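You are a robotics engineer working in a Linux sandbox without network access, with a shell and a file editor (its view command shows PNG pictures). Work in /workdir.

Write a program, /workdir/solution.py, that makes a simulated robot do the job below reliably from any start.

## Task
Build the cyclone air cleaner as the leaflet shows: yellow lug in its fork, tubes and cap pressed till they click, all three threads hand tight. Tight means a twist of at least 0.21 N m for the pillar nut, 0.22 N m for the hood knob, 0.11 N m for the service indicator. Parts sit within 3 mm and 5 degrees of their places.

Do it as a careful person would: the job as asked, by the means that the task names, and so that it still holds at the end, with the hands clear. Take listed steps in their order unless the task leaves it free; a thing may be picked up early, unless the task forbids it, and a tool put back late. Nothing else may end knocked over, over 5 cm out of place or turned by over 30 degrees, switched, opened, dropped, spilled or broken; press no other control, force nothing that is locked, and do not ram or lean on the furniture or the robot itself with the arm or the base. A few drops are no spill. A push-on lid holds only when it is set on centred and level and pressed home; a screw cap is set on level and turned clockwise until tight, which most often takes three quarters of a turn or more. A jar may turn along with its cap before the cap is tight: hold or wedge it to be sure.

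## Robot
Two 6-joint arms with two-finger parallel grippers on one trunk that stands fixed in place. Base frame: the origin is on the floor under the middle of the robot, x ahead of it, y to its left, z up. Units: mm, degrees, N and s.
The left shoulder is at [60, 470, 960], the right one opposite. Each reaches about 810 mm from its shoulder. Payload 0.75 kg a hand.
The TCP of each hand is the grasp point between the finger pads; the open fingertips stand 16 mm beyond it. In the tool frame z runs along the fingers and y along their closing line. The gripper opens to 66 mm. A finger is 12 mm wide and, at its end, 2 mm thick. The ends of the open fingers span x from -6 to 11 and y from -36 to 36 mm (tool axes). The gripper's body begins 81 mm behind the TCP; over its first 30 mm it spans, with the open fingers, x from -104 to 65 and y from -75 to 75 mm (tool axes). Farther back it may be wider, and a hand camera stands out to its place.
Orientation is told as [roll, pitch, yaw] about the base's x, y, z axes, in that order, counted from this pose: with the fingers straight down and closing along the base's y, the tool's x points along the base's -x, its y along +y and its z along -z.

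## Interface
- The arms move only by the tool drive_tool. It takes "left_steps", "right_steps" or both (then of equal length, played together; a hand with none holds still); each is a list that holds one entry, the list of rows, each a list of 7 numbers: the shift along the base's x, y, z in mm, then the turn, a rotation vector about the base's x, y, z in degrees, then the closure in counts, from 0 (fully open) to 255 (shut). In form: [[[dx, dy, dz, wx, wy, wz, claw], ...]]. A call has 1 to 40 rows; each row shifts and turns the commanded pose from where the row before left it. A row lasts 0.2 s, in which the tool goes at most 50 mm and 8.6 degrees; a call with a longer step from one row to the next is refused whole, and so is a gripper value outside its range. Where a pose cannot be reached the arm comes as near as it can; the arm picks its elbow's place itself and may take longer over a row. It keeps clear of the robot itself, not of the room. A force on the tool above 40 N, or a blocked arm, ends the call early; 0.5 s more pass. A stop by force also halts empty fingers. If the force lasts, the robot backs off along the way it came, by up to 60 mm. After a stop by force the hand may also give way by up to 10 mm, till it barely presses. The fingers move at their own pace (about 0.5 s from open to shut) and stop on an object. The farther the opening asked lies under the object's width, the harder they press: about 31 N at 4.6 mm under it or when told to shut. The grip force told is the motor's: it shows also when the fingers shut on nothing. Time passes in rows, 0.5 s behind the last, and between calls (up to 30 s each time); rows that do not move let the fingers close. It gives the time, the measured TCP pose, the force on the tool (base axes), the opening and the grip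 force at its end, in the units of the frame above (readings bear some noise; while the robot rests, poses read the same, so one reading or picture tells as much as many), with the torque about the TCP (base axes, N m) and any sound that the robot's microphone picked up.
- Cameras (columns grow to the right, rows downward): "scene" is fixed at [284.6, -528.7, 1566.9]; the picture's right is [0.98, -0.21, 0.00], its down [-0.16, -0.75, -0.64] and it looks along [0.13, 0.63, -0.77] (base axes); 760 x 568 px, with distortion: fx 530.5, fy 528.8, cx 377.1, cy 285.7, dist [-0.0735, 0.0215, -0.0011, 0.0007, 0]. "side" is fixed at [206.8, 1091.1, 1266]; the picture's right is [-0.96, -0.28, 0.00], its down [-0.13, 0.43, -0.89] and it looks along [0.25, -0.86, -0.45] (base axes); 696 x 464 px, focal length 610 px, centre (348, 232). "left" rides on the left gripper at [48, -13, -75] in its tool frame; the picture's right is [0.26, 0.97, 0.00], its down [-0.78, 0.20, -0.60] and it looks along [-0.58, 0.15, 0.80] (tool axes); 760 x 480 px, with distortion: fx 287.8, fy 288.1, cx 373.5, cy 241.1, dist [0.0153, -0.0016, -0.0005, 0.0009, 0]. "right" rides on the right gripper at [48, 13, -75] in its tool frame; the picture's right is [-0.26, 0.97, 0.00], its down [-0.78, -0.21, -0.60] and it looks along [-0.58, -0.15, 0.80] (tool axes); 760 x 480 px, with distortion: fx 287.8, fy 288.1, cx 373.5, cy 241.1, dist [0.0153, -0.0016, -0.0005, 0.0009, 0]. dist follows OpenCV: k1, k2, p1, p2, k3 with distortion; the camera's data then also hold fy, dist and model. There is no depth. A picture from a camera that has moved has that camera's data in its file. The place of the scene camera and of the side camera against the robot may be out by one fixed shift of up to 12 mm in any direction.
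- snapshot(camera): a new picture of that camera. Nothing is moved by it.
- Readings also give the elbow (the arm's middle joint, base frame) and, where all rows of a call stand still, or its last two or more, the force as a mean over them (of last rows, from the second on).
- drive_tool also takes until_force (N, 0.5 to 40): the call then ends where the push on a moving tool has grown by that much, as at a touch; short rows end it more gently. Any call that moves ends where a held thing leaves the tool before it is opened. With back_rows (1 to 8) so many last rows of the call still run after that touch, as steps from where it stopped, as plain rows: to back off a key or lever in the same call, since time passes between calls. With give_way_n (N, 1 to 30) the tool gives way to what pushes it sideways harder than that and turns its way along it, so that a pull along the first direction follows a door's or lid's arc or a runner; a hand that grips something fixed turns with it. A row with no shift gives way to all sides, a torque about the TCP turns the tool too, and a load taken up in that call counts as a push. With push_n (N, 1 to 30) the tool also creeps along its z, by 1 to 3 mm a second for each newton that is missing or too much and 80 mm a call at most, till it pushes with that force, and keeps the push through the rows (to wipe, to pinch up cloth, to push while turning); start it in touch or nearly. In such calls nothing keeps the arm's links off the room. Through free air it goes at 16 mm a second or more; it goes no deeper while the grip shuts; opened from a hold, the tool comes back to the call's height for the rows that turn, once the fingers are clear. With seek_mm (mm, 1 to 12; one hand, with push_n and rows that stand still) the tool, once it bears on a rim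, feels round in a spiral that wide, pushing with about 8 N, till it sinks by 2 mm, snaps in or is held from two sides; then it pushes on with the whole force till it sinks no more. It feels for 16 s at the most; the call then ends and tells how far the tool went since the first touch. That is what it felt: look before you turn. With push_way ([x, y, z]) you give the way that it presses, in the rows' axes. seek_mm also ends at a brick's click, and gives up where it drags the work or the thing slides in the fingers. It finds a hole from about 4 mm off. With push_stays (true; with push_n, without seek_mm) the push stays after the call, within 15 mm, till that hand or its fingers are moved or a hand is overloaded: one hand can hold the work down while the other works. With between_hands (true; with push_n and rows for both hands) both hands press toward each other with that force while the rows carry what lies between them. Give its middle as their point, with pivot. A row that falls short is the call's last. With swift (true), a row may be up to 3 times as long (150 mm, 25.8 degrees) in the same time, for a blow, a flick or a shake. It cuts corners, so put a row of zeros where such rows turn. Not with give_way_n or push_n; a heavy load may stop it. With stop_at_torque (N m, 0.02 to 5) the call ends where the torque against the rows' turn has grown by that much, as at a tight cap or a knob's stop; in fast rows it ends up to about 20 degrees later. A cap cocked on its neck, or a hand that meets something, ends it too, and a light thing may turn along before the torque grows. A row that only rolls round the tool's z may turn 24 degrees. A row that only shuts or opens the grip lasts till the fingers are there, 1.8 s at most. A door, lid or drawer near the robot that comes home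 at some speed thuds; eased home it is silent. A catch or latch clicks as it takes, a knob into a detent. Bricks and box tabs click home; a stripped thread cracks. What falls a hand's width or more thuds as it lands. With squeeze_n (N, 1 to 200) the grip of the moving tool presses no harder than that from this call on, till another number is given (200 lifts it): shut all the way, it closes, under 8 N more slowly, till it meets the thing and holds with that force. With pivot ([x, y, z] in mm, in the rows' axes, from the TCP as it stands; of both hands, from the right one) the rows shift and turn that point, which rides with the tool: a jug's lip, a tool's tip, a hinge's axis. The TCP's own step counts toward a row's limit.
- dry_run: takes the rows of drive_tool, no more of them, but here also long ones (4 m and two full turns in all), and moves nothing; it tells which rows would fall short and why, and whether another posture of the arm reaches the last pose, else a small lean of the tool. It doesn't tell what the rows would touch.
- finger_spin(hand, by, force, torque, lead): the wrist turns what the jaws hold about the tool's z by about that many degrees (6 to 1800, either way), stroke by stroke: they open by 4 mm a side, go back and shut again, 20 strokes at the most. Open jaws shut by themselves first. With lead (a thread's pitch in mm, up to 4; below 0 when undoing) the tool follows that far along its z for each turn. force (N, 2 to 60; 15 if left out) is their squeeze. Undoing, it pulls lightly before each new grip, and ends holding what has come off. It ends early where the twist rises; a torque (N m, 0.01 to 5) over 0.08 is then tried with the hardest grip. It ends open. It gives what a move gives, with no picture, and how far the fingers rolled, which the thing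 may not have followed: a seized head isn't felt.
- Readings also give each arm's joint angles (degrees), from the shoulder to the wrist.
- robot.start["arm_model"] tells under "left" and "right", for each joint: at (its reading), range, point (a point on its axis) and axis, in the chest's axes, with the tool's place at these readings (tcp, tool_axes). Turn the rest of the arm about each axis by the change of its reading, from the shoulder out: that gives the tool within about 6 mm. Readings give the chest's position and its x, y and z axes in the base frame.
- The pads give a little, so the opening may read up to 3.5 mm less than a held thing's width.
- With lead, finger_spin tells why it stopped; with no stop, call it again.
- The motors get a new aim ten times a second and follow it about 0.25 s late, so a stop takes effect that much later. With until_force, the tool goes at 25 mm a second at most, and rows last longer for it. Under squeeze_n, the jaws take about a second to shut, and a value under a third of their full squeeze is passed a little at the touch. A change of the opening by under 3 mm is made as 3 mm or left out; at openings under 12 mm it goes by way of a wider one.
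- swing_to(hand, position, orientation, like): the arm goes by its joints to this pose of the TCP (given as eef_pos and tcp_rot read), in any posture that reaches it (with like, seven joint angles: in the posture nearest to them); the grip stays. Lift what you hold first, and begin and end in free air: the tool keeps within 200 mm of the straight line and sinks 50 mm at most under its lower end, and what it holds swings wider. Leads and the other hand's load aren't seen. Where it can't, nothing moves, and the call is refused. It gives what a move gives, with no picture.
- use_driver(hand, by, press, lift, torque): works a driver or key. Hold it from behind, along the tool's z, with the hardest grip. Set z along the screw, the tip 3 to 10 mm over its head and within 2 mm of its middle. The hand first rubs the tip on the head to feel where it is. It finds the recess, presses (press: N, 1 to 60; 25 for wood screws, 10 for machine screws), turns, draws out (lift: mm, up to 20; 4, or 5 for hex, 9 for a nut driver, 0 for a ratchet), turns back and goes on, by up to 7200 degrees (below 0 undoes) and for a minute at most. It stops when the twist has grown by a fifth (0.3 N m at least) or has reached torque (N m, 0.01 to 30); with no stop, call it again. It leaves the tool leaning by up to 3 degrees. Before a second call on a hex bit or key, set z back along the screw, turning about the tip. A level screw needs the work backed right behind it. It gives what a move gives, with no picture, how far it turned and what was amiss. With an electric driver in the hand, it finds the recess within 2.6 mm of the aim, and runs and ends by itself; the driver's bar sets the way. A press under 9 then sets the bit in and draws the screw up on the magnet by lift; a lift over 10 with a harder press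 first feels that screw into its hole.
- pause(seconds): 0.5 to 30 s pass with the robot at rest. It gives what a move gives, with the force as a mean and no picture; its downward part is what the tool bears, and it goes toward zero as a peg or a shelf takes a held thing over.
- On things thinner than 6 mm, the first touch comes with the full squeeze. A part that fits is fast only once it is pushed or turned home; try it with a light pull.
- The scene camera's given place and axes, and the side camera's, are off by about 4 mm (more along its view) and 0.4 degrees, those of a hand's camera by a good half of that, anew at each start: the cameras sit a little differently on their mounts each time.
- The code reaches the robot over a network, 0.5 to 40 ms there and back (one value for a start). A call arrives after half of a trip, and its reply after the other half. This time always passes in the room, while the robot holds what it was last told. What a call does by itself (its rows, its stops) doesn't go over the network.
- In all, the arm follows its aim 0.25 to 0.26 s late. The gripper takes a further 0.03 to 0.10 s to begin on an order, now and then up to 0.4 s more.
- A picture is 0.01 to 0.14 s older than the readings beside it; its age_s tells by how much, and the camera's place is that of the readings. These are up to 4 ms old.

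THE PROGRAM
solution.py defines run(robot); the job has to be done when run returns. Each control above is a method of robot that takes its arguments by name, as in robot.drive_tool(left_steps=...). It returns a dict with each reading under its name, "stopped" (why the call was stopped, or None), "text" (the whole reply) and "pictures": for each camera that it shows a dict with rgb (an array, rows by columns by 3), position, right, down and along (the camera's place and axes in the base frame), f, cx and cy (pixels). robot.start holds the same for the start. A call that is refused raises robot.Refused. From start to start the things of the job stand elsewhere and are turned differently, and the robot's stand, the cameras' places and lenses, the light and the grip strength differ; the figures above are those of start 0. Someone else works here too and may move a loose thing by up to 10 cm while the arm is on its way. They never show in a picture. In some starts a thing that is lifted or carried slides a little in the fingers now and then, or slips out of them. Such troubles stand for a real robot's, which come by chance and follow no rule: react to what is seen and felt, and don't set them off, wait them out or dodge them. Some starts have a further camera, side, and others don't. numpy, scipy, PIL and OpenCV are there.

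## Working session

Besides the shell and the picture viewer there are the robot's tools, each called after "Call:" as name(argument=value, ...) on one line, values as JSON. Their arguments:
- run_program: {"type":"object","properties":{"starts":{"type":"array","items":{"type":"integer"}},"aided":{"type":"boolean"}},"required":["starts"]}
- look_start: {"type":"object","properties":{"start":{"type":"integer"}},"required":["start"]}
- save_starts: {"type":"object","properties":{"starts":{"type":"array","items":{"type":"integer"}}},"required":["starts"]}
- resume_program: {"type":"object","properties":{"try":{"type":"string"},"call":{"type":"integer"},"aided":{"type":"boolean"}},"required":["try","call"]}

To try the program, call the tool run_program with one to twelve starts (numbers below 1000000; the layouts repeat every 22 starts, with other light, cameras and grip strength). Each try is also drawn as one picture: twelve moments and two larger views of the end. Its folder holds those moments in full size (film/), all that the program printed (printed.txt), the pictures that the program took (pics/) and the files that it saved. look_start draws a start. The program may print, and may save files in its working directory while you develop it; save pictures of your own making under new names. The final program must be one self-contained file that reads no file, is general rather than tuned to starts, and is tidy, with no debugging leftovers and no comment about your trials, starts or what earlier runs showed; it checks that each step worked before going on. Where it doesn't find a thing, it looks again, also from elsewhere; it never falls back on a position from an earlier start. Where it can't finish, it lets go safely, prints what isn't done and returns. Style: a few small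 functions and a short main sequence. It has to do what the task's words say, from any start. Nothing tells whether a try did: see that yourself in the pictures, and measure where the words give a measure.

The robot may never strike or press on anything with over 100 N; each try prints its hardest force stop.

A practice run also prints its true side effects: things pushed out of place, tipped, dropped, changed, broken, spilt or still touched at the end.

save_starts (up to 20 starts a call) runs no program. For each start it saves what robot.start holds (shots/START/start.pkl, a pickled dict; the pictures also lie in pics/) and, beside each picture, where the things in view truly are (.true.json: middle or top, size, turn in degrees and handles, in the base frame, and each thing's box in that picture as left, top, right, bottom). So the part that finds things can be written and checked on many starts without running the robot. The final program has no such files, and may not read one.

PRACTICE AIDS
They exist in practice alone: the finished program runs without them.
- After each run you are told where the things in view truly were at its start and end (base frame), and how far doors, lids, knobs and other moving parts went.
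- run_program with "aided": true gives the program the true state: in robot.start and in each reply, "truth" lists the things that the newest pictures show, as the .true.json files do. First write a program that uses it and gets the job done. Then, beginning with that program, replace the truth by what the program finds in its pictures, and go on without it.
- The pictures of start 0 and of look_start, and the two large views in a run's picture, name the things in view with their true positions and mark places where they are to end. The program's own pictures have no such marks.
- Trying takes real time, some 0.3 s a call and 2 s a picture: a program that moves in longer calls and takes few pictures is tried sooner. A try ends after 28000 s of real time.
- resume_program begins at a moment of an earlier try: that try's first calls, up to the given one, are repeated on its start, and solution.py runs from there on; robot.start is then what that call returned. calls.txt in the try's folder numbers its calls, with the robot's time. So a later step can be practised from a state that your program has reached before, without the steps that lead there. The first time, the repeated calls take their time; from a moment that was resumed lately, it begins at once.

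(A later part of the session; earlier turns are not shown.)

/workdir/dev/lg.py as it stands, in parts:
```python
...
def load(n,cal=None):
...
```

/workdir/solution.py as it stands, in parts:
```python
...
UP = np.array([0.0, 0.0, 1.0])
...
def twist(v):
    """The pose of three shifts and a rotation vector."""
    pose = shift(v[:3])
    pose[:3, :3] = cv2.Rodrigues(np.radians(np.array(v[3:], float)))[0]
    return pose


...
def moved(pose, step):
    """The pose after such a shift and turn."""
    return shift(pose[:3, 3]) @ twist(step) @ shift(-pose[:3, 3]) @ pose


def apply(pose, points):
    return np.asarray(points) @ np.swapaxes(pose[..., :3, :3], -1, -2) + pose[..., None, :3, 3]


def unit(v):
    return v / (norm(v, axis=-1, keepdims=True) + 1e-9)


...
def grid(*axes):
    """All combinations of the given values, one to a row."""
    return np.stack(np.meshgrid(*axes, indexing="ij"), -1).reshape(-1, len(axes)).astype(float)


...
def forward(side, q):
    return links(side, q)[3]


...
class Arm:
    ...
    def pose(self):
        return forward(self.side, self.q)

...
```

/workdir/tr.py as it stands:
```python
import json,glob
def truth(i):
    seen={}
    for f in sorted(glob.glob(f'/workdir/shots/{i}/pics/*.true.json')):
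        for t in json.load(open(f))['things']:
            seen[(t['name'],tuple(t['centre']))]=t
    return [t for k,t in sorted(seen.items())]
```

Call:
run_program(starts=[12,13,14,15,16,17,18,19,20,21], aided=true)

```text
start 12: the program ran to its end; ended at 69 s after 63 calls; force stops 0; side effects: none; picture: runs/010_start12/film.png
truly, at the start (base frame, mm): cleaner canister middle [567.0, 196.0, 794.0], turned 101.0 degrees; safety element middle [367.0, 412.0, 769.0], turned -49.0 degrees; main element middle [430.0, 537.0, 782.0], turned -25.0 degrees; sealing washer middle [383.0, -150.0, 768.0], turned -90.0 degrees; cyclone head middle [602.0, 481.0, 786.0], turned 14.0 degrees; rain hood middle [593.0, -75.0, 758.0], turned -90.0 degrees; pillar nut middle [447.0, -150.0, 803.0], turned -90.0 degrees; hood knob middle [513.0, -270.0, 751.0], turned 137.0 degrees; service indicator middle [446.0, -294.0, 754.0], turned 165.0 degrees; transit cap middle [527.0, -213.0, 747.0], turned -161.0 degrees; swirl tube middle [375.0, 117.0, 752.0], turned 43.0 degrees; swirl tube middle [325.0, -93.0, 753.0], turned -38.0 degrees; swirl tube middle [386.0, -284.0, 752.0], turned 87.0 degrees; swirl tube middle [419.0, 208.0, 752.0], turned 32.0 degrees; swirl tube middle [603.0, -215.0, 752.0], turned 141.0 degrees; swirl tube middle [388.0, 71.0, 752.0], turned 70.0 degrees
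truly, at the end (base frame, mm): cleaner canister middle [567.0, 196.0, 794.0], turned 101.0 degrees; safety element middle [367.0, 412.0, 769.0], turned -49.0 degrees; main element middle [430.0, 537.0, 782.0], turned -25.0 degrees; sealing washer middle [383.0, -150.0, 768.0], turned -90.0 degrees; cyclone head middle [602.0, 481.0, 786.0], turned 14.0 degrees; rain hood middle [593.0, -75.0, 758.0], turned -90.0 degrees; pillar nut middle [447.0, -150.0, 803.0], turned -90.0 degrees; hood knob middle [513.0, -270.0, 751.0], turned 137.0 degrees; service indicator middle [446.0, -294.0, 754.0], turned 165.0 degrees; transit cap middle [527.0, -213.0, 747.0], turned -161.0 degrees; swirl tube middle [375.0, 117.0, 752.0], turned 43.0 degrees; swirl tube middle [325.0, -93.0, 753.0], turned -38.0 degrees; swirl tube middle [386.0, -284.0, 752.0], turned 87.0 degrees; swirl tube middle [419.0, 208.0, 752.0], turned 32.0 degrees; swirl tube middle [603.0, -215.0, 752.0], turned 141.0 degrees; swirl tube middle [388.0, 71.0, 752.0], turned 70.0 degrees
time 68.8

start 13: the program ran to its end; ended at 68 s after 63 calls; force stops 0; side effects: none; picture: runs/010_start13/film.png
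truly, at the start (base frame, mm): cleaner canister middle [600.0, 209.0, 794.0], turned 129.0 degrees; safety element middle [365.0, 405.0, 769.0], turned -82.0 degrees; main element middle [405.0, 604.0, 782.0], turned -167.0 degrees; sealing washer middle [383.0, -150.0, 768.0], turned -90.0 degrees; cyclone head middle [640.0, 574.0, 786.0], turned -27.0 degrees; rain hood middle [597.0, -67.0, 758.0], turned -90.0 degrees; pillar nut middle [412.0, -303.0, 751.0], turned -171.0 degrees; hood knob middle [318.0, -30.0, 751.0], turned 39.0 degrees; service indicator middle [352.0, -276.0, 754.0], turned 12.0 degrees; transit cap middle [522.0, -240.0, 747.0], turned -65.0 degrees; swirl tube middle [316.0, 54.0, 752.0], turned -89.0 degrees; swirl tube middle [597.0, -272.0, 752.0], turned 110.0 degrees; swirl tube middle [401.0, 127.0, 752.0], turned 134.0 degrees; swirl tube middle [409.0, 294.0, 752.0], turned 116.0 degrees; swirl tube middle [623.0, -193.0, 753.0], turned -72.0 degrees; swirl tube middle [391.0, 53.0, 752.0], turned -86.0 degrees
truly, at the end (base frame, mm): cleaner canister middle [600.0, 209.0, 794.0], turned 129.0 degrees; safety element middle [365.0, 405.0, 769.0], turned -82.0 degrees; main element middle [405.0, 604.0, 782.0], turned -167.0 degrees; sealing washer middle [383.0, -150.0, 768.0], turned -90.0 degrees; cyclone head middle [640.0, 574.0, 786.0], turned -27.0 degrees; rain hood middle [597.0, -67.0, 758.0], turned -90.0 degrees; pillar nut middle [412.0, -303.0, 751.0], turned -171.0 degrees; hood knob middle [318.0, -30.0, 751.0], turned 39.0 degrees; service indicator middle [352.0, -276.0, 754.0], turned 12.0 degrees; transit cap middle [522.0, -240.0, 747.0], turned -65.0 degrees; swirl tube middle [316.0, 54.0, 752.0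], turned -89.0 degrees; swirl tube middle [597.0, -272.0, 752.0], turned 110.0 degrees; swirl tube middle [401.0, 127.0, 752.0], turned 134.0 degrees; swirl tube middle [409.0, 294.0, 752.0], turned 116.0 degrees; swirl tube middle [623.0, -193.0, 753.0], turned -72.0 degrees; swirl tube middle [391.0, 53.0, 752.0], turned -86.0 degrees
time 67.6

start 14: the program ran to its end; ended at 69 s after 63 calls; force stops 0; side effects: none; picture: runs/010_start14/film.png
truly, at the start (base frame, mm): cleaner canister middle [435.0, 191.0, 794.0], turned -87.0 degrees; safety element middle [634.0, 119.0, 769.0], turned 54.0 degrees; main element middle [367.0, 515.0, 782.0], turned 18.0 degrees; sealing washer middle [388.0, -189.0, 760.0], turned -110.0 degrees; cyclone head middle [653.0, 384.0, 786.0], turned 102.0 degrees; rain hood middle [562.0, -204.0, 758.0], turned -88.0 degrees; pillar nut middle [598.0, -76.0, 751.0], turned -168.0 degrees; hood knob middle [485.0, -379.0, 751.0], turned -132.0 degrees; service indicator middle [283.0, -253.0, 759.0], turned 179.0 degrees; transit cap middle [380.0, -425.0, 747.0], turned 17.0 degrees; swirl tube middle [558.0, -344.0, 752.0], turned 113.0 degrees; swirl tube middle [459.0, -152.0, 752.0], turned -3.0 degrees; swirl tube middle [258.0, -102.0, 752.0], turned -145.0 degrees; swirl tube middle [273.0, -22.0, 752.0], turned 125.0 degrees; swirl tube middle [266.0, 62.0, 753.0], turned -7.0 degrees; swirl tube middle [279.0, -303.0, 753.0], turned 144.0 degrees
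truly, at the end (base frame, mm): cleaner canister middle [435.0, 191.0, 794.0], turned -87.0 degrees; safety element middle [634.0, 119.0, 769.0], turned 54.0 degrees; main element middle [367.0, 515.0, 782.0], turned 18.0 degrees; sealing washer middle [388.0, -189.0, 760.0], turned -110.0 degrees; cyclone head middle [653.0, 384.0, 786.0], turned 102.0 degrees; rain hood middle [562.0, -204.0, 758.0], turned -88.0 degrees; pillar nut middle [598.0, -76.0, 751.0], turned -168.0 degrees; hood knob middle [485.0, -379.0, 751.0], turned -132.0 degrees; service indicator middle [283.0, -253.0, 759.0], turned 179.0 degrees; transit cap middle [380.0, -425.0, 747.0], turned 17.0 degrees; swirl tube middle [558.0, -344.0, 752.0], turned 113.0 degrees; swirl tube middle [459.0, -152.0, 752.0], turned -3.0 degrees; swirl tube middle [258.0, -102.0, 752.0], turned -145.0 degrees; swirl tube middle [273.0, -22.0, 752.0], turned 125.0 degrees; swirl tube middle [266.0, 62.0, 753.0], turned -7.0 degrees; swirl tube middle [279.0, -303.0, 753.0], turned 144.0 degrees
time 69.0

start 15: the program ran to its end; ended at 67 s after 63 calls; force stops 0; side effects: none; picture: runs/010_start15/film.png
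truly, at the start (base frame, mm): cleaner canister middle [566.0, 105.0, 794.0], turned 172.0 degrees; safety element middle [423.0, 552.0, 769.0], turned 156.0 degrees; main element middle [387.0, 434.0, 782.0], turned -100.0 degrees; sealing washer middle [427.0, -249.0, 760.0], turned -105.0 degrees; cyclone head middle [581.0, 369.0, 786.0], turned 149.0 degrees; rain hood middle [587.0, -94.0, 758.0], turned -93.0 degrees; pillar nut middle [666.0, -241.0, 751.0], turned -138.0 degrees; hood knob middle [430.0, -350.0, 751.0], turned 148.0 degrees; service indicator middle [322.0, -100.0, 754.0], turned 173.0 degrees; transit cap middle [524.0, -361.0, 747.0], turned 141.0 degrees; swirl tube middle [331.0, 105.0, 752.0], turned -78.0 degrees; swirl tube middle [385.0, -92.0, 773.0], turned -90.0 degrees; swirl tube middle [608.0, -326.0, 752.0], turned -136.0 degrees; swirl tube middle [417.0, 244.0, 752.0], turned -50.0 degrees; swirl tube middle [318.0, -289.0, 752.0], turned -70.0 degrees; swirl tube middle [329.0, 34.0, 753.0], turned 31.0 degrees
truly, at the end (base frame, mm): cleaner canister middle [566.0, 105.0, 794.0], turned 172.0 degrees; safety element middle [423.0, 552.0, 769.0], turned 156.0 degrees; main element middle [387.0, 434.0, 782.0], turned -100.0 degrees; sealing washer middle [427.0, -249.0, 760.0], turned -105.0 degrees; cyclone head middle [581.0, 369.0, 786.0], turned 149.0 degrees; rain hood middle [587.0, -94.0, 758.0], turned -93.0 degrees; pillar nut middle [666.0, -241.0, 751.0], turned -138.0 degrees; hood knob middle [430.0, -350.0, 751.0], turned 148.0 degrees; service indicator middle [322.0, -100.0, 754.0], turned 173.0 degrees; transit cap middle [524.0, -361.0, 747.0], turned 141.0 degrees; swirl tube middle [331.0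, 105.0, 752.0], turned -78.0 degrees; swirl tube middle [385.0, -92.0, 773.0], turned -90.0 degrees; swirl tube middle [608.0, -326.0, 752.0], turned -136.0 degrees; swirl tube middle [417.0, 244.0, 752.0], turned -50.0 degrees; swirl tube middle [318.0, -289.0, 752.0], turned -70.0 degrees; swirl tube middle [329.0, 34.0, 753.0], turned 31.0 degrees
time 67.0

start 16: the program ran to its end; ended at 70 s after 63 calls; force stops 0; side effects: none; picture: runs/010_start16/film.png
truly, at the start (base frame, mm): cleaner canister middle [621.0, 259.0, 794.0], turned 73.0 degrees; safety element middle [456.0, 319.0, 769.0], turned -27.0 degrees; main element middle [384.0, 678.0, 782.0], turned 115.0 degrees; sealing washer middle [425.0, -150.0, 760.0], turned -89.0 degrees; cyclone head middle [679.0, 624.0, 786.0], turned 21.0 degrees; rain hood middle [593.0, -18.0, 758.0], turned 173.0 degrees; pillar nut middle [625.0, -166.0, 751.0], turned -82.0 degrees; hood knob middle [366.0, -183.0, 769.0], turned 147.0 degrees; service indicator middle [475.0, -242.0, 754.0], turned 71.0 degrees; transit cap middle [550.0, -155.0, 747.0], turned -90.0 degrees; swirl tube middle [418.0, 171.0, 752.0], turned -92.0 degrees; swirl tube middle [335.0, 112.0, 752.0], turned 25.0 degrees; swirl tube middle [570.0, -212.0, 752.0], turned -155.0 degrees; swirl tube middle [396.0, 246.0, 752.0], turned 89.0 degrees; swirl tube middle [363.0, 321.0, 752.0], turned -137.0 degrees; swirl tube middle [622.0, -225.0, 752.0], turned -108.0 degrees
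truly, at the end (base frame, mm): cleaner canister middle [621.0, 259.0, 794.0], turned 73.0 degrees; safety element middle [456.0, 319.0, 769.0], turned -27.0 degrees; main element middle [384.0, 678.0, 782.0], turned 115.0 degrees; sealing washer middle [425.0, -150.0, 760.0], turned -89.0 degrees; cyclone head middle [679.0, 624.0, 786.0], turned 21.0 degrees; rain hood middle [593.0, -18.0, 758.0], turned 173.0 degrees; pillar nut middle [625.0, -166.0, 751.0], turned -82.0 degrees; hood knob middle [366.0, -183.0, 769.0], turned 147.0 degrees; service indicator middle [475.0, -242.0, 754.0], turned 71.0 degrees; transit cap middle [550.0, -155.0, 747.0], turned -90.0 degrees; swirl tube middle [418.0, 171.0, 752.0], turned -92.0 degrees; swirl tube middle [335.0, 112.0, 752.0], turned 25.0 degrees; swirl tube middle [570.0, -212.0, 752.0], turned -155.0 degrees; swirl tube middle [396.0, 246.0, 752.0], turned 89.0 degrees; swirl tube middle [363.0, 321.0, 752.0], turned -137.0 degrees; swirl tube middle [622.0, -225.0, 752.0], turned -108.0 degrees
time 69.5

start 17: the program ran to its end; ended at 68 s after 63 calls; force stops 0; side effects: none; picture: runs/010_start17/film.png
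truly, at the start (base frame, mm): cleaner canister middle [532.0, 265.0, 794.0], turned -89.0 degrees; safety element middle [363.0, 316.0, 769.0], turned 3.0 degrees; main element middle [336.0, 607.0, 782.0], turned -118.0 degrees; sealing washer middle [333.0, -150.0, 768.0], turned -90.0 degrees; cyclone head middle [605.0, 543.0, 786.0], turned -169.0 degrees; rain hood middle [560.0, -47.0, 758.0], turned -90.0 degrees; pillar nut middle [281.0, -101.0, 751.0], turned 156.0 degrees; hood knob middle [385.0, -317.0, 766.0], turned 95.0 degrees; service indicator middle [479.0, -305.0, 754.0], turned -124.0 degrees; transit cap middle [367.0, -320.0, 747.0], turned 138.0 degrees; swirl tube middle [355.0, 224.0, 752.0], turned -109.0 degrees; swirl tube middle [532.0, -211.0, 752.0], turned -120.0 degrees; swirl tube middle [452.0, -204.0, 752.0], turned 8.0 degrees; swirl tube middle [301.0, 58.0, 752.0], turned 79.0 degrees; swirl tube middle [655.0, 119.0, 752.0], turned -119.0 degrees; swirl tube middle [286.0, -265.0, 752.0], turned 149.0 degrees
truly, at the end (base frame, mm): cleaner canister middle [532.0, 265.0, 794.0], turned -89.0 degrees; safety element middle [363.0, 316.0, 769.0], turned 3.0 degrees; main element middle [336.0, 607.0, 782.0], turned -118.0 degrees; sealing washer middle [333.0, -150.0, 768.0], turned -90.0 degrees; cyclone head middle [605.0, 543.0, 786.0], turned -169.0 degrees; rain hood middle [560.0, -47.0, 758.0], turned -90.0 degrees; pillar nut middle [281.0, -101.0, 751.0], turned 156.0 degrees; hood knob middle [385.0, -317.0, 766.0], turned 95.0 degrees; service indicator middle [479.0, -305.0, 754.0], turned -124.0 degrees; transit cap middle [367.0, -320.0, 747.0], turned 138.0 degrees; swirl tube middle [355.0, 224.0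, 752.0], turned -109.0 degrees; swirl tube middle [532.0, -211.0, 752.0], turned -120.0 degrees; swirl tube middle [452.0, -204.0, 752.0], turned 8.0 degrees; swirl tube middle [301.0, 58.0, 752.0], turned 79.0 degrees; swirl tube middle [655.0, 119.0, 752.0], turned -119.0 degrees; swirl tube middle [286.0, -265.0, 752.0], turned 149.0 degrees
time 67.6

start 18: the program ran to its end; ended at 70 s after 63 calls; force stops 0; side effects: none; picture: runs/010_start18/film.png
truly, at the start (base frame, mm): cleaner canister middle [604.0, 131.0, 794.0], turned 76.0 degrees; safety element middle [386.0, 254.0, 769.0], turned 74.0 degrees; main element middle [431.0, 470.0, 782.0], turned 94.0 degrees; sealing washer middle [434.0, -307.0, 760.0], turned -92.0 degrees; cyclone head middle [603.0, 413.0, 786.0], turned -101.0 degrees; rain hood middle [612.0, -177.0, 758.0], turned -88.0 degrees; pillar nut middle [559.0, -368.0, 751.0], turned -170.0 degrees; hood knob middle [623.0, -309.0, 751.0], turned 138.0 degrees; service indicator middle [367.0, -44.0, 754.0], turned 75.0 degrees; transit cap middle [577.0, -306.0, 747.0], turned 11.0 degrees; swirl tube middle [349.0, 70.0, 752.0], turned -159.0 degrees; swirl tube middle [392.0, -386.0, 752.0], turned -152.0 degrees; swirl tube middle [368.0, 142.0, 752.0], turned 56.0 degrees; swirl tube middle [422.0, 108.0, 752.0], turned 102.0 degrees; swirl tube middle [330.0, -239.0, 753.0], turned 168.0 degrees; swirl tube middle [456.0, -389.0, 753.0], turned 3.0 degrees
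truly, at the end (base frame, mm): cleaner canister middle [604.0, 131.0, 794.0], turned 76.0 degrees; safety element middle [386.0, 254.0, 769.0], turned 74.0 degrees; main element middle [431.0, 470.0, 782.0], turned 94.0 degrees; sealing washer middle [434.0, -307.0, 760.0], turned -92.0 degrees; cyclone head middle [603.0, 413.0, 786.0], turned -101.0 degrees; rain hood middle [612.0, -177.0, 758.0], turned -88.0 degrees; pillar nut middle [559.0, -368.0, 751.0], turned -170.0 degrees; hood knob middle [623.0, -309.0, 751.0], turned 138.0 degrees; service indicator middle [367.0, -44.0, 754.0], turned 75.0 degrees; transit cap middle [577.0, -306.0, 747.0], turned 11.0 degrees; swirl tube middle [349.0, 70.0, 752.0], turned -159.0 degrees; swirl tube middle [392.0, -386.0, 752.0], turned -152.0 degrees; swirl tube middle [368.0, 142.0, 752.0], turned 56.0 degrees; swirl tube middle [422.0, 108.0, 752.0], turned 102.0 degrees; swirl tube middle [330.0, -239.0, 753.0], turned 168.0 degrees; swirl tube middle [456.0, -389.0, 753.0], turned 3.0 degrees
time 69.8

start 19: the program ran to its end; ended at 67 s after 63 calls; force stops 0; side effects: none; picture: runs/010_start19/film.png
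truly, at the start (base frame, mm): cleaner canister middle [541.0, 172.0, 794.0], turned 1.0 degrees; safety element middle [383.0, 315.0, 769.0], turned 134.0 degrees; main element middle [510.0, 559.0, 782.0], turned -169.0 degrees; sealing washer middle [383.0, -250.0, 768.0], turned -98.0 degrees; cyclone head middle [550.0, 395.0, 786.0], turned -81.0 degrees; rain hood middle [615.0, -165.0, 758.0], turned -90.0 degrees; pillar nut middle [476.0, -361.0, 760.0], turned -71.0 degrees; hood knob middle [517.0, -32.0, 751.0], turned 77.0 degrees; service indicator middle [422.0, -398.0, 754.0], turned -54.0 degrees; transit cap middle [565.0, -295.0, 747.0], turned 11.0 degrees; swirl tube middle [411.0, 14.0, 752.0], turned -67.0 degrees; swirl tube middle [328.0, 178.0, 752.0], turned 41.0 degrees; swirl tube middle [561.0, -387.0, 752.0], turned -145.0 degrees; swirl tube middle [615.0, -369.0, 752.0], turned 94.0 degrees; swirl tube middle [614.0, -38.0, 753.0], turned 154.0 degrees; swirl tube middle [502.0, -88.0, 752.0], turned -5.0 degrees
truly, at the end (base frame, mm): cleaner canister middle [541.0, 172.0, 794.0], turned 1.0 degrees; safety element middle [383.0, 315.0, 769.0], turned 134.0 degrees; main element middle [510.0, 559.0, 782.0], turned -169.0 degrees; sealing washer middle [383.0, -250.0, 768.0], turned -98.0 degrees; cyclone head middle [550.0, 395.0, 786.0], turned -81.0 degrees; rain hood middle [615.0, -165.0, 758.0], turned -90.0 degrees; pillar nut middle [476.0, -361.0, 760.0], turned -71.0 degrees; hood knob middle [517.0, -32.0, 751.0], turned 77.0 degrees; service indicator middle [422.0, -398.0, 754.0], turned -54.0 degrees; transit cap middle [565.0, -295.0, 747.0], turned 11.0 degrees; swirl tube middle [411.0, 14.0, 752.0],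 turned -67.0 degrees; swirl tube middle [328.0, 178.0, 752.0], turned 41.0 degrees; swirl tube middle [561.0, -387.0, 752.0], turned -145.0 degrees; swirl tube middle [615.0, -369.0, 752.0], turned 94.0 degrees; swirl tube middle [614.0, -38.0, 753.0], turned 154.0 degrees; swirl tube middle [502.0, -88.0, 752.0], turned -5.0 degrees
time 67.0

start 20: the program ran to its end; ended at 68 s after 63 calls; force stops 0; side effects: none; picture: runs/010_start20/film.png
truly, at the start (base frame, mm): cleaner canister middle [528.0, 198.0, 794.0], turned -91.0 degrees; safety element middle [421.0, 389.0, 769.0], turned -99.0 degrees; main element middle [345.0, 563.0, 782.0], turned 130.0 degrees; sealing washer middle [333.0, -150.0, 768.0], turned -90.0 degrees; cyclone head middle [533.0, 568.0, 786.0], turned -151.0 degrees; rain hood middle [565.0, -65.0, 758.0], turned -90.0 degrees; pillar nut middle [348.0, 82.0, 751.0], turned -20.0 degrees; hood knob middle [276.0, 23.0, 751.0], turned 135.0 degrees; service indicator middle [267.0, -175.0, 754.0], turned 92.0 degrees; transit cap middle [481.0, -263.0, 747.0], turned 177.0 degrees; swirl tube middle [369.0, -273.0, 752.0], turned 81.0 degrees; swirl tube middle [450.0, 17.0, 752.0], turned 180.0 degrees; swirl tube middle [399.0, -153.0, 773.0], turned -117.0 degrees; swirl tube middle [582.0, -199.0, 752.0], turned 30.0 degrees; swirl tube middle [455.0, -62.0, 752.0], turned -14.0 degrees; swirl tube middle [314.0, 214.0, 753.0], turned 131.0 degrees
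truly, at the end (base frame, mm): cleaner canister middle [528.0, 198.0, 794.0], turned -91.0 degrees; safety element middle [421.0, 389.0, 769.0], turned -99.0 degrees; main element middle [345.0, 563.0, 782.0], turned 130.0 degrees; sealing washer middle [333.0, -150.0, 768.0], turned -90.0 degrees; cyclone head middle [533.0, 568.0, 786.0], turned -151.0 degrees; rain hood middle [565.0, -65.0, 758.0], turned -90.0 degrees; pillar nut middle [348.0, 82.0, 751.0], turned -20.0 degrees; hood knob middle [276.0, 23.0, 751.0], turned 135.0 degrees; service indicator middle [267.0, -175.0, 754.0], turned 92.0 degrees; transit cap middle [481.0, -263.0, 747.0], turned 177.0 degrees; swirl tube middle [369.0, -273.0, 752.0], turned 81.0 degrees; swirl tube middle [450.0, 17.0, 752.0], turned 180.0 degrees; swirl tube middle [399.0, -153.0, 773.0], turned -117.0 degrees; swirl tube middle [582.0, -199.0, 752.0], turned 30.0 degrees; swirl tube middle [455.0, -62.0, 752.0], turned -14.0 degrees; swirl tube middle [314.0, 214.0, 753.0], turned 131.0 degrees
time 67.7

start 21: the program ran to its end; ended at 68 s after 63 calls; force stops 0; side effects: none; picture: runs/010_start21/film.png
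truly, at the start (base frame, mm): cleaner canister middle [537.0, 200.0, 794.0], turned -90.0 degrees; safety element middle [406.0, 331.0, 769.0], turned -144.0 degrees; main element middle [395.0, 472.0, 782.0], turned -31.0 degrees; sealing washer middle [397.0, -183.0, 760.0], turned -120.0 degrees; cyclone head middle [573.0, 490.0, 786.0], turned 105.0 degrees; rain hood middle [604.0, -69.0, 758.0], turned -91.0 degrees; pillar nut middle [514.0, -283.0, 751.0], turned -8.0 degrees; hood knob middle [453.0, -186.0, 769.0], turned 9.0 degrees; service indicator middle [318.0, -37.0, 754.0], turned 101.0 degrees; transit cap middle [582.0, -204.0, 747.0], turned -74.0 degrees; swirl tube middle [333.0, 102.0, 752.0], turned 85.0 degrees; swirl tube middle [447.0, -301.0, 752.0], turned 93.0 degrees; swirl tube middle [331.0, -272.0, 752.0], turned -155.0 degrees; swirl tube middle [684.0, 96.0, 752.0], turned 113.0 degrees; swirl tube middle [320.0, 188.0, 752.0], turned -137.0 degrees; swirl tube middle [419.0, 146.0, 753.0], turned 170.0 degrees
truly, at the end (base frame, mm): cleaner canister middle [537.0, 200.0, 794.0], turned -90.0 degrees; safety element middle [406.0, 331.0, 769.0], turned -144.0 degrees; main element middle [395.0, 472.0, 782.0], turned -31.0 degrees; sealing washer middle [397.0, -183.0, 760.0], turned -120.0 degrees; cyclone head middle [573.0, 490.0, 786.0], turned 105.0 degrees; rain hood middle [604.0, -69.0, 758.0], turned -91.0 degrees; pillar nut middle [514.0, -283.0, 751.0], turned -8.0 degrees; hood knob middle [453.0, -186.0, 769.0], turned 9.0 degrees; service indicator middle [318.0, -37.0, 754.0], turned 101.0 degrees; transit cap middle [582.0, -204.0, 747.0], turned -74.0 degrees; swirl tube middle [333.0, 102.0, 752.0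], turned 85.0 degrees; swirl tube middle [447.0, -301.0, 752.0], turned 93.0 degrees; swirl tube middle [331.0, -272.0, 752.0], turned -155.0 degrees; swirl tube middle [684.0, 96.0, 752.0], turned 113.0 degrees; swirl tube middle [320.0, 188.0, 752.0], turned -137.0 degrees; swirl tube middle [419.0, 146.0, 753.0], turned 170.0 degrees
time 68.3
```

```bash
cd /workdir/dev
cat > sv.py <<'E'
import glob,pickle,cv2,numpy as np,sys
np.set_printoptions(precision=2,suppress=True,linewidth=200)
sys.path.insert(0,'/workdir')
from tr import truth
def raw(i):
    f=[f for n in('008','009','010') for f in glob.glob(f'/workdir/runs/{n}_start{i}/log.pkl')][0]
    L=pickle.load(open(f,'rb'))
    for r in L: r['pic']['rgb']=cv2.imdecode(r['pic']['rgb'],1)
    return L
def sheet(ims,cols,fn='/workdir/v/a.png',s=1):
    ims=[cv2.resize(np.ascontiguousarray(i),None,fx=s,fy=s,interpolation=cv2.INTER_AREA) for i in ims];ims+=[np.zeros_like(ims[0])]*(-len(ims)%cols)
    a=np.vstack([np.hstack(ims[i:i+cols]) for i in range(0,len(ims),cols)])
    cv2.imwrite(fn,a[...,::-1] if a.ndim==3 else a)
def lab(im,t,s=.5): return cv2.putText(np.ascontiguousarray(im),str(t),(3,int(28*s)),0,s,(255,255,0),1+int(s))
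E
python - <<'E'
from sv import *
ims=[]
for i in range(22):
    L=raw(i);ims.append(lab(L[16 if i%2 else 7]['pic']['rgb'],i,1.5))
sheet(ims,5,s=.42)
L=raw(3)
sheet([np.clip(np.mean([r['pic']['rgb'] for r in L if r['name']==n],0)*2,0,255).astype(np.uint8) for n in('left','right')],2,'/workdir/v/b.png')
print({k:v for k,v in L[0]['pic'].items() if k!='rgb'});print({k:v for k,v in L[10]['pic'].items() if k!='rgb'})
E
```

```text
{'position': array([ 285.4,  731. , 1014. ]), 'right': array([0.92, 0.19, 0.35]), 'down': array([-0.08, -0.77,  0.64]), 'along': array([ 0.39, -0.61, -0.69]), 'f': 287.8, 'cx': 373.5, 'cy': 241.1, 'fy': 288.1, 'dist': array([ 0.02, -0.  , -0.  ,  0.  ,  0.  ]), 'model': 'radial', 'age_s': 0.048}
{'position': array([ 504.2, -466.8, 1165.3]), 'right': array([-0.76, -0.64, -0.04]), 'down': array([-0.36,  0.38,  0.85]), 'along': array([-0.54,  0.66, -0.52]), 'f': 287.8, 'cx': 373.5, 'cy': 241.1, 'fy': 288.1, 'dist': array([ 0.02, -0.  , -0.  ,  0.  ,  0.  ]), 'model': 'radial', 'age_s': 0.056}
```

View /workdir/v/a.png

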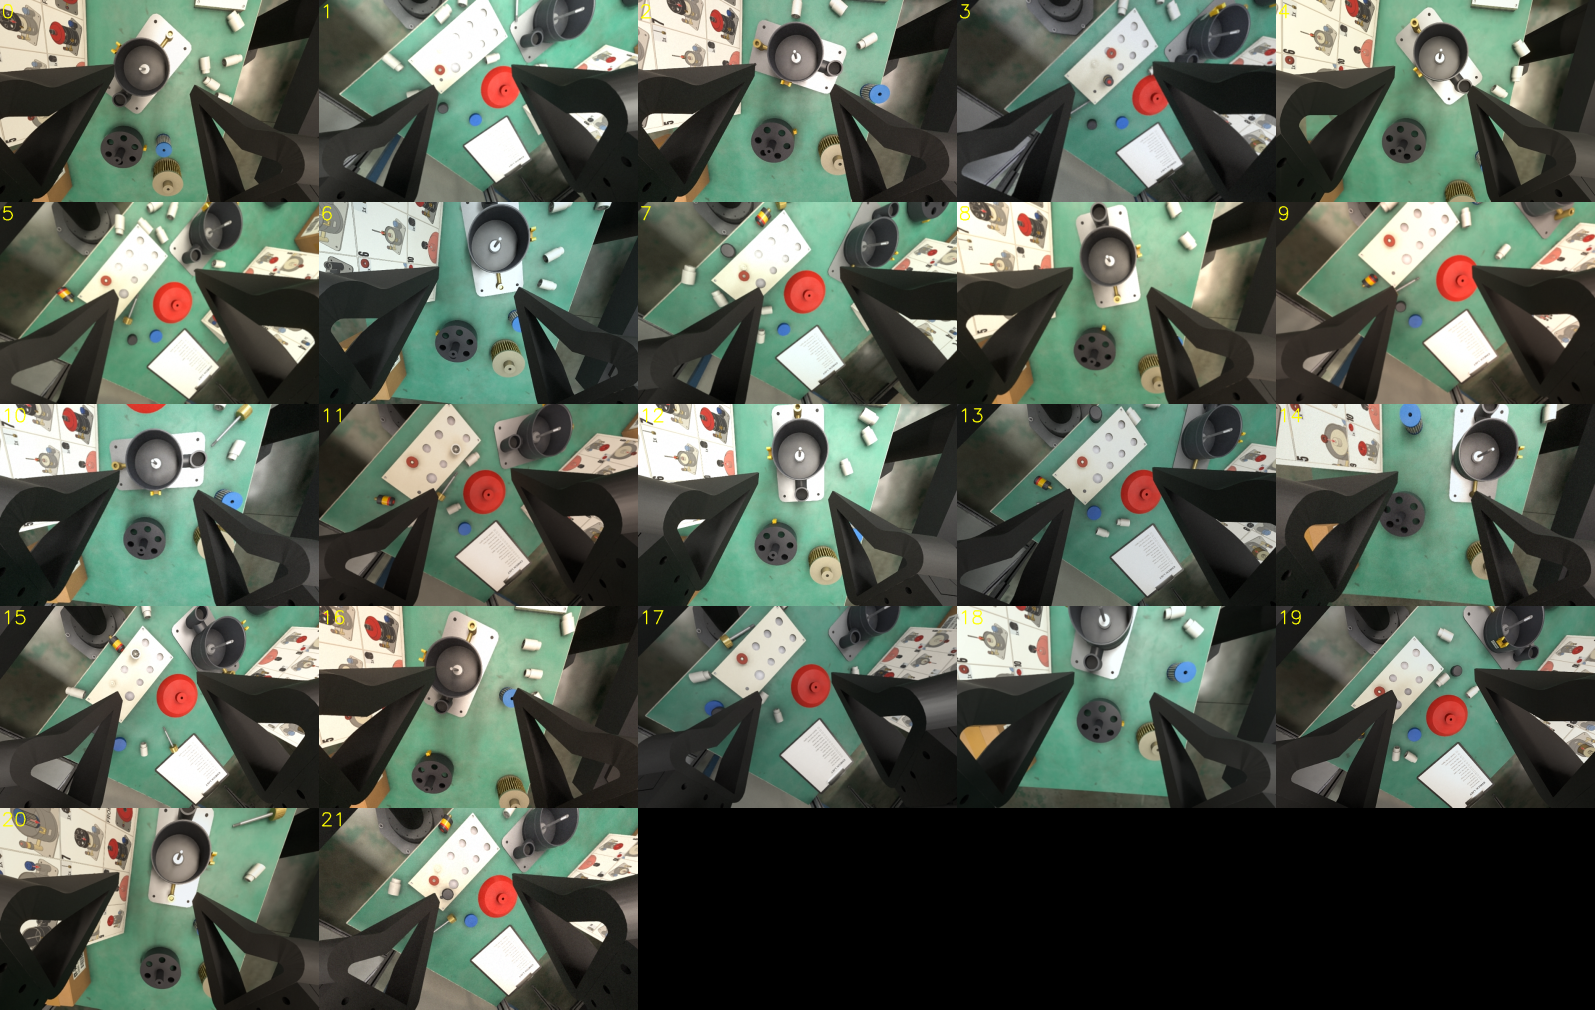

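View /workdir/v/b.png

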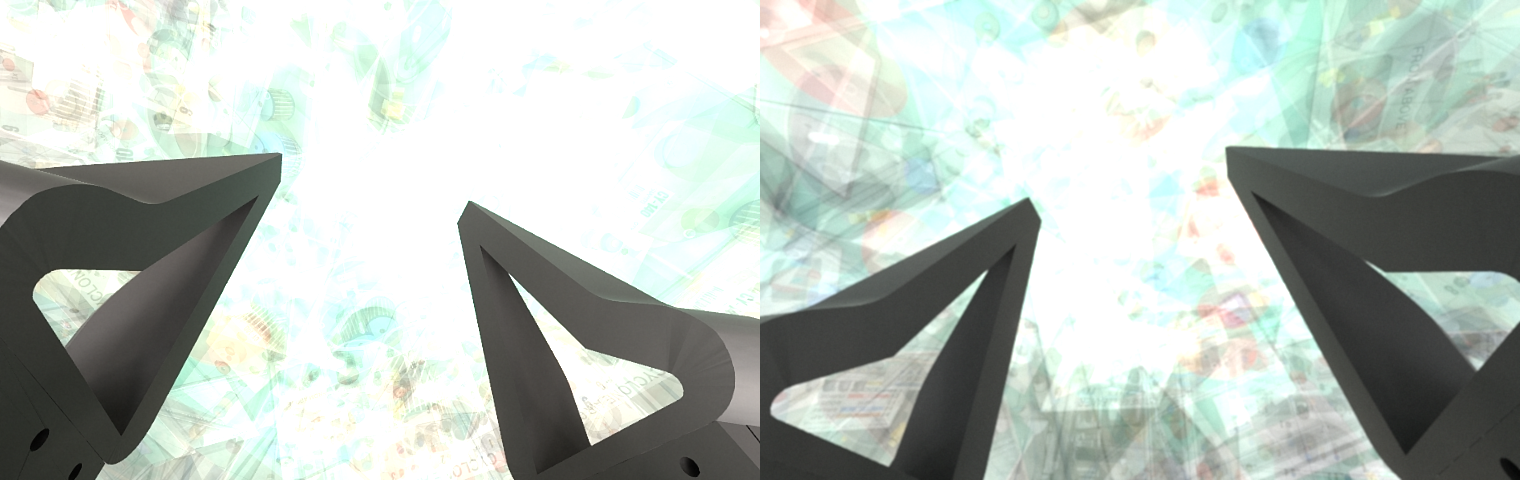

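```bash
cd /workdir/dev; cat > src/30_vision.py <<'E'


# ---------------------------------------------------------------- pictures

MOUNTS = {"left": (48, -13, -75, -31.174, -23.975, 72.481), "right": (48, 13, -75, -25.718, -33.359, 100.843)}
# Cross sections of a finger in the tool frame: z, least and greatest x, inner and outer y counted from the pad.
FINGER = np.array([(16, -1.4, 8.6, 0, 2.5), (-40, -15, 20, 5, 21), (-56, -21, 27, 6, 30), (-81, -22, 27, 0, 42)])


class View:
    """A picture from a hand camera."""

    def __init__(self, arm, picture):
        self.arm, self.read, self.gap = arm, arm.read, arm.gap
        self.rgb = np.asarray(picture["rgb"], np.uint8)
        self.focal = np.array([picture["f"], picture.get("fy", picture["f"])])
        self.centre = np.array([picture["cx"], picture["cy"]])
        self.lens = np.array(picture.get("dist", np.zeros(5)), float)
        self.locate()
        self.fingers = np.zeros(self.rgb.shape[:2] + (2,), np.uint8)
        for k, side in enumerate((-1, 1)):
            corners = np.vstack([grid(row[1:3], side * (row[3:] + self.gap / 2), row[:1]) for row in FINGER[:3]])
            outline = cv2.convexHull(self.project(apply(self.tool, corners)).astype(np.int32))
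            mask = cv2.fillConvexPoly(np.zeros(self.rgb.shape[:2], np.uint8), outline, 1)
            self.fingers[..., k] = cv2.dilate(mask, np.ones((7, 7)))
        self.free = 1 - self.fingers.max(-1)

    def locate(self):
        self.tool = forward(self.arm.side, self.read + self.arm.offset)
        self.pose = self.tool @ self.arm.mount
        self.eye = self.pose[:3, 3]

    def project(self, points):
        x, y, z = np.moveaxis((points - self.eye) @ self.pose[:3, :3], -1, 0)
        z = np.maximum(z, 0.4 * np.hypot(x, y) + 1e-6)
        x, y, (k1, k2, p1, p2, k3) = x / z, y / z, self.lens
        r = x * x + y * y
        scale = 1 + r * (k1 + r * (k2 + r * k3)) + 2 * (p1 * y + p2 * x)
        scale = np.where(r < 3, scale, 1)
        return np.stack([x * scale + p2 * r, y * scale + p1 * r], -1) * self.focal + self.centre

    def rays(self, pixels):
        """Sight lines in the camera's own frame."""
        matrix = np.vstack([np.c_[np.diag(self.focal), self.centre], UP])
        flat = cv2.undistortPoints(np.array(pixels, float).reshape(-1, 1, 2), matrix, self.lens)[:, 0]
        return unit(np.c_[flat, np.ones(len(flat))])


def sample(image, pixels):
    """The image's values at pixel positions of any array shape; zero outside."""
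    flat = pixels.reshape(-1, 2).astype(np.float32)
    rows = np.resize(flat, (len(flat) // 1024 + 1, 1024, 2))
    values = cv2.remap(image, rows, None, cv2.INTER_LINEAR).reshape((-1,) + image.shape[2:])
    return values[:len(flat)].reshape(pixels.shape[:-1] + image.shape[2:])
E
cat > src/50_calibrate.py <<'E'


# ---------------------------------------------------------------- self-calibration

def landmarks(view):
    """Sight lines and descriptors of a picture's distinctive spots, and which of them are green like the bench."""
    sift = cv2.SIFT_create(1500, contrastThreshold=0.008, enable_precise_upscale=True)
    grey = cv2.cvtColor(view.rgb, cv2.COLOR_RGB2GRAY)
    spots, codes = sift.detectAndCompute(grey, cv2.erode(view.free, np.ones((35, 35))))
    pixels = cv2.KeyPoint_convert(spots)
    red, green, blue = sample(cv2.blur(view.rgb, (5, 5)), pixels).T
    return view.rays(pixels), np.sqrt(codes / codes.sum(1, keepdims=True)), (green > 1.2 * red) & (green > blue)


def matches(views):
    """Landmarks seen twice: the two views' numbers, the two sight lines, and whether the spot is green."""
    marks, found = [landmarks(view) for view in views], []
    for i, j in itertools.combinations(range(len(views)), 2):
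        (a, codes, green), (b, others, _) = marks[i], marks[j]
        unlike = 1 - codes @ others.T
        partner = unlike.argmin(1)
        best, second = np.partition(unlike, 1, axis=1)[:, :2].T
        normal = np.cross(a @ views[i].pose[:3, :3].T, b[partner] @ views[j].pose[:3, :3].T)
        k = np.flatnonzero((best < 0.64 * second) & (unlike.argmin(0)[partner] == np.arange(len(a)))
                           & (abs(normal @ unit(views[i].eye - views[j].eye)) < 0.2))
        if len(k) >= 15:
            ends = [ray[:, :2] / ray[:, 2:] for ray in (a[k], b[partner[k]])]
            k = k[cv2.findEssentialMat(*ends, np.eye(3), cv2.RANSAC, 0.999, 0.004)[1].ravel() > 0]
        if len(k) >= 12:
            k = k[::len(k) // 100 + 1]
            found.append((np.full(len(k), i), np.full(len(k), j), a[k], b[partner[k]], green[k]))
    return [np.concatenate(column) for column in zip(*found)]


def calibrate(arms, views, pairs=None):
    """Find the joint offsets and camera mounts with which all sight lines meet. Returns the bench's height."""
    first, second, ray_a, ray_b, green = pairs or matches(views)
    spread = np.r_[np.tile([3] * 9 + [0.3] * 3, 2), 50]

    def meet(x):
        for arm, own in zip(arms, x[:-1].reshape(2, 12)):
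            arm.offset, arm.mount = own[:6], moved(twist(MOUNTS[arm.name]), own[6:])
        for view in views:
            view.locate()
        poses = np.array([view.pose[:3] for view in views])
        a, b = (np.einsum("nij,nj->ni", poses[k, :, :3], ray) for k, ray in ((first, ray_a), (second, ray_b)))
        base, normal = poses[second, :, 3] - poses[first, :, 3], np.cross(a, b)
        apart = 288 * (normal * base).sum(1) / np.hypot(norm(np.cross(base, a), axis=1), norm(np.cross(base, b), axis=1))
        depth = (np.cross(base, b) * normal).sum(1) / (normal ** 2).sum(1)
        return apart, poses[first, 2, 3] + depth * a[:, 2], 200 * norm(normal, axis=1) / abs(depth)

    def errors(x, flat, soft):
        apart, height, _ = meet(x)
        pixels = np.r_[apart, (height - level - x[-1]) * flat]
        return np.r_[np.sign(pixels) * soft * np.sqrt(np.log1p((pixels / soft) ** 2)), 0.5 * x / spread]

    x, flat, level = np.zeros(25), 0, 0
    for soft in (8, 2, 0.6, 0.4):
        x = least_squares(errors, x * (spread < 50), x_scale=spread, max_nfev=12, args=(flat * (soft < 1), soft)).x
        apart, height, sharpness = meet(x)
        level = np.median(height[green & (abs(apart) < 1)])
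        flat = sharpness * (green & (abs(apart) < 1) & (abs(height - level) < 6))
    calibrate.x = x; calibrate.st = (len(apart), np.median(abs(apart)), (flat > 0).sum(), np.median(abs(height - level)[flat > 0]))  # DEV
    return level
E
cat > build.sh <<'E'
#!/bin/bash
# build.sh [extra files]: dev build into solution.py and lib.py
cd /workdir/dev; cat src/*.py > lib.py; cat src/*.py "$@" > ../solution.py
E
chmod +x build.sh; ./build.sh e1.py
cat >> sv.py <<'E'
import lib
class FA:
    def __init__(s,n): s.name=n;s.side=1 if n=='right' else -1;s.offset=np.zeros(6);s.mount=lib.twist(lib.MOUNTS[n])
def views(i,cal=True):
    A={n:FA(n) for n in('left','right')};V=[];lev=None
    if cal:
        c,lev=pickle.load(open(f'/tmp/cal{i}.pkl','rb'))
        for a,(o,m) in zip(A.values(),c): a.offset,a.mount=o,m
    for r in raw(i):
        a=A[r['name']];a.read=r['read'];a.gap=r['gap'];V.append(lib.View(a,r['pic']))
    return list(A.values()),V,lev
E
cat > t_cal.py <<'E'
from sv import *
import os,time
for i in map(int,sys.argv[1:]):
    A,V,_=views(i,False);t=time.time();fn=f'/tmp/m{i}.pkl'
    if not os.path.exists(fn): pickle.dump(lib.matches(V),open(fn,'wb'))
    t1=time.time();lev=lib.calibrate(A,V,pickle.load(open(fn,'rb')))
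    print(i,'%.0f+%.0fs lev %.1f'%(t1-t,time.time()-t1,lev),np.array(lib.calibrate.st),*[y[:9].round(1) for y in lib.calibrate.x[:-1].reshape(2,12)])
    pickle.dump(([(a.offset,a.mount) for a in A],lev),open(f'/tmp/cal{i}.pkl','wb'))
E
export OMP_NUM_THREADS=1 OPENBLAS_NUM_THREADS=1; (python t_cal.py $(seq 0 10) > /tmp/o1 2>&1 &  python t_cal.py $(seq 11 21) > /tmp/o2 2>&1; wait); cat /tmp/o1 /tmp/o2
```

```text
0 5+3s lev 737.5 [1032.      0.31   78.      1.74] [ 0.   0.4 -0.1 -0.7  0.   0.4  0.2  3.3  1.1] [-0.7  0.1  0.2  2.5 -0.7 -1.5 -0.9  1.7 -1.8]
1 5+3s lev 739.0 [1506.      0.27  110.      1.42] [-0.7  0.   0.3  2.3 -0.3  0.4  1.  -0.4 -3.5] [ 1.7  0.5 -0.3 -4.9 -0.  -5.5  0.9  1.9 -1.4]
2 5+2s lev 743.8 [1292.      0.3    37.      2.33] [-0.5 -0.1 -0.1  1.7 -2.6 -0.6 -0.3  1.  -0.1] [-0.4  0.  -0.4  0.  -1.5 -4.9 -0.5  2.6  0.5]
3 4+2s lev 739.1 [1234.      0.34  116.      1.74] [ 0.3 -0.   0.2  0.6 -0.7  2.   0.3 -0.2 -1. ] [ 1.4  0.5  0.1 -5.2  0.6 -2.5 -2.6  0.9  1.6]
4 5+3s lev 741.3 [1557.      0.23   87.      1.56] [-1.2 -0.2 -0.1  4.7 -1.4 -1.2  1.8 -0.9 -2. ] [-0.5 -0.1  0.1 -0.4  0.5 -3.3 -3.7 -0.7  3.8]
5 6+3s lev 739.8 [1767.      0.26  114.      1.93] [ 0.7 -0.1  0.1 -4.4 -0.2  2.2 -1.9  2.7  3.4] [ 0.3 -0.  -0.3  0.9 -2.7  1.8 -0.9  1.6  3.6]
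6 5+2s lev 741.4 [1598.      0.28  138.      1.03] [ 1.4  0.  -0.4 -2.8 -0.4  0.6 -1.  -1.1  0.9] [-2.2 -0.1 -0.   4.2  1.3 -2.2 -0.9  0.7 -0.5]
7 5+3s lev 742.3 [1064.      0.26   64.      2.29] [ 0.1  0.  -0.  -3.5  1.7 -4.7 -0.7  1.3 -3.3] [ 2.6  0.6 -0.9 -4.  -2.3 -3.4  1.2 -3.8  0.5]
8 5+3s lev 744.4 [1151.      0.44   88.      1.83] [ 0.7 -0.4 -0.1  0.2 -0.2 -2.   1.3  2.3 -2.5] [-0.5 -0.6  0.5 -1.2  1.9  3.   0.7 -0.3 -2.2]
9 6+2s lev 743.4 [1449.      0.32   60.      1.94] [-0.1 -0.4  0.5  1.7 -0.8 -3.3  2.1 -0.1 -2.9] [ 0.9 -0.1  0.1 -4.   1.6 -0.6 -0.5 -0.  -1.2]
10 6+2s lev 741.6 [1495.      0.29   48.      1.79] [ 0.7  0.  -0.2 -2.5 -2.2 -3.5  1.8 -1.1 -1.3] [ 0.2  0.2 -0.7 -0.3 -1.6  0.4  0.7  0.4  1.6]
11 6+2s lev 741.0 [1682.      0.23  168.      1.46] [ 0.7 -0.  -0.2 -3.   1.1  1.  -2.2  0.4 -1.5] [ 1.  -0.2  0.2 -2.1 -1.5  0.7 -0.   2.6 -2.1]
12 5+2s lev 739.8 [1463.      0.3   128.      2.44] [ 0.1 -0.1  0.6  0.7 -1.7  1.1  4.6 -0.3 -4.8] [-0.4 -0.1  0.3  0.7  0.1  3.3  3.5  3.4 -3.7]
13 5+2s lev 743.4 [1273.      0.31  103.      1.49] [ 0.7 -0.3  0.2 -1.5  0.5  1.3 -2.6  3.7  2.9] [ 0.3  0.1 -0.5 -1.7  2.3 -1.5 -2.9  0.9  2.8]
14 4+2s lev 741.0 [1192.      0.28   61.      1.16] [-0.2  0.2 -0.5  1.2  0.4 -0.4  1.2 -2.7 -0.4] [ 0.1  0.1 -0.2 -0.9  0.8  0.1 -1.6  2.7 -2. ]
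15 5+2s lev 737.7 [1256.      0.26   77.      1.75] [-0.1 -0.   0.5  0.7 -2.3 -2.6  3.5  1.1 -4.6] [-0.   0.   0.2 -0.4 -1.3  4.5  0.8 -0.1 -0.5]
16 5+3s lev 736.0 [1152.      0.38   85.      1.72] [-0.4  0.2  0.4 -1.   0.8  0.8 -3.   2.7  2.5] [ 0.9  0.6 -0.4 -0.5 -1.3  1.2  1.1 -3.2 -5.7]
17 5+3s lev 741.7 [1954.      0.27  140.      1.81] [-2.4  0.2 -0.4  4.8  1.   2.8  0.9  1.6 -1. ] [ 0.1  0.2 -0.5  1.5 -2.  -1.2  3.7  0.5 -6.7]
18 5+2s lev 736.5 [1353.      0.28  140.      1.56] [ 0.6  0.5  0.  -2.3  0.6 -2.8  1.   1.   0.4] [ 0.   0.5 -0.3  0.6  0.2 -0.1 -3.4 -1.2  1.3]
19 5+2s lev 740.7 [1668.      0.29  139.      1.32] [ 1.2  0.   0.2 -1.6 -2.   6.7  3.6  1.1 -3.1] [-0.2  0.3 -0.4 -1.   1.7  1.2 -2.9 -1.3  2.4]
20 6+2s lev 745.9 [1788.      0.26  114.      1.14] [ 1.6 -0.2 -0.7 -1.5 -3.6 -0.2  0.   0.4 -2.9] [-1.2 -0.6 -0.1  0.   1.4 -1.5 -0.6 -1.6  2.7]
21 5+2s lev 739.7 [1127.      0.28   83.      1.44] [-0.8  0.1  0.1  1.2  0.1  1.8 -0.9  4.1 -0.5] [ 0.8  0.3 -0.4 -1.  -1.5 -0.4  0.4  2.  -1.4]
```

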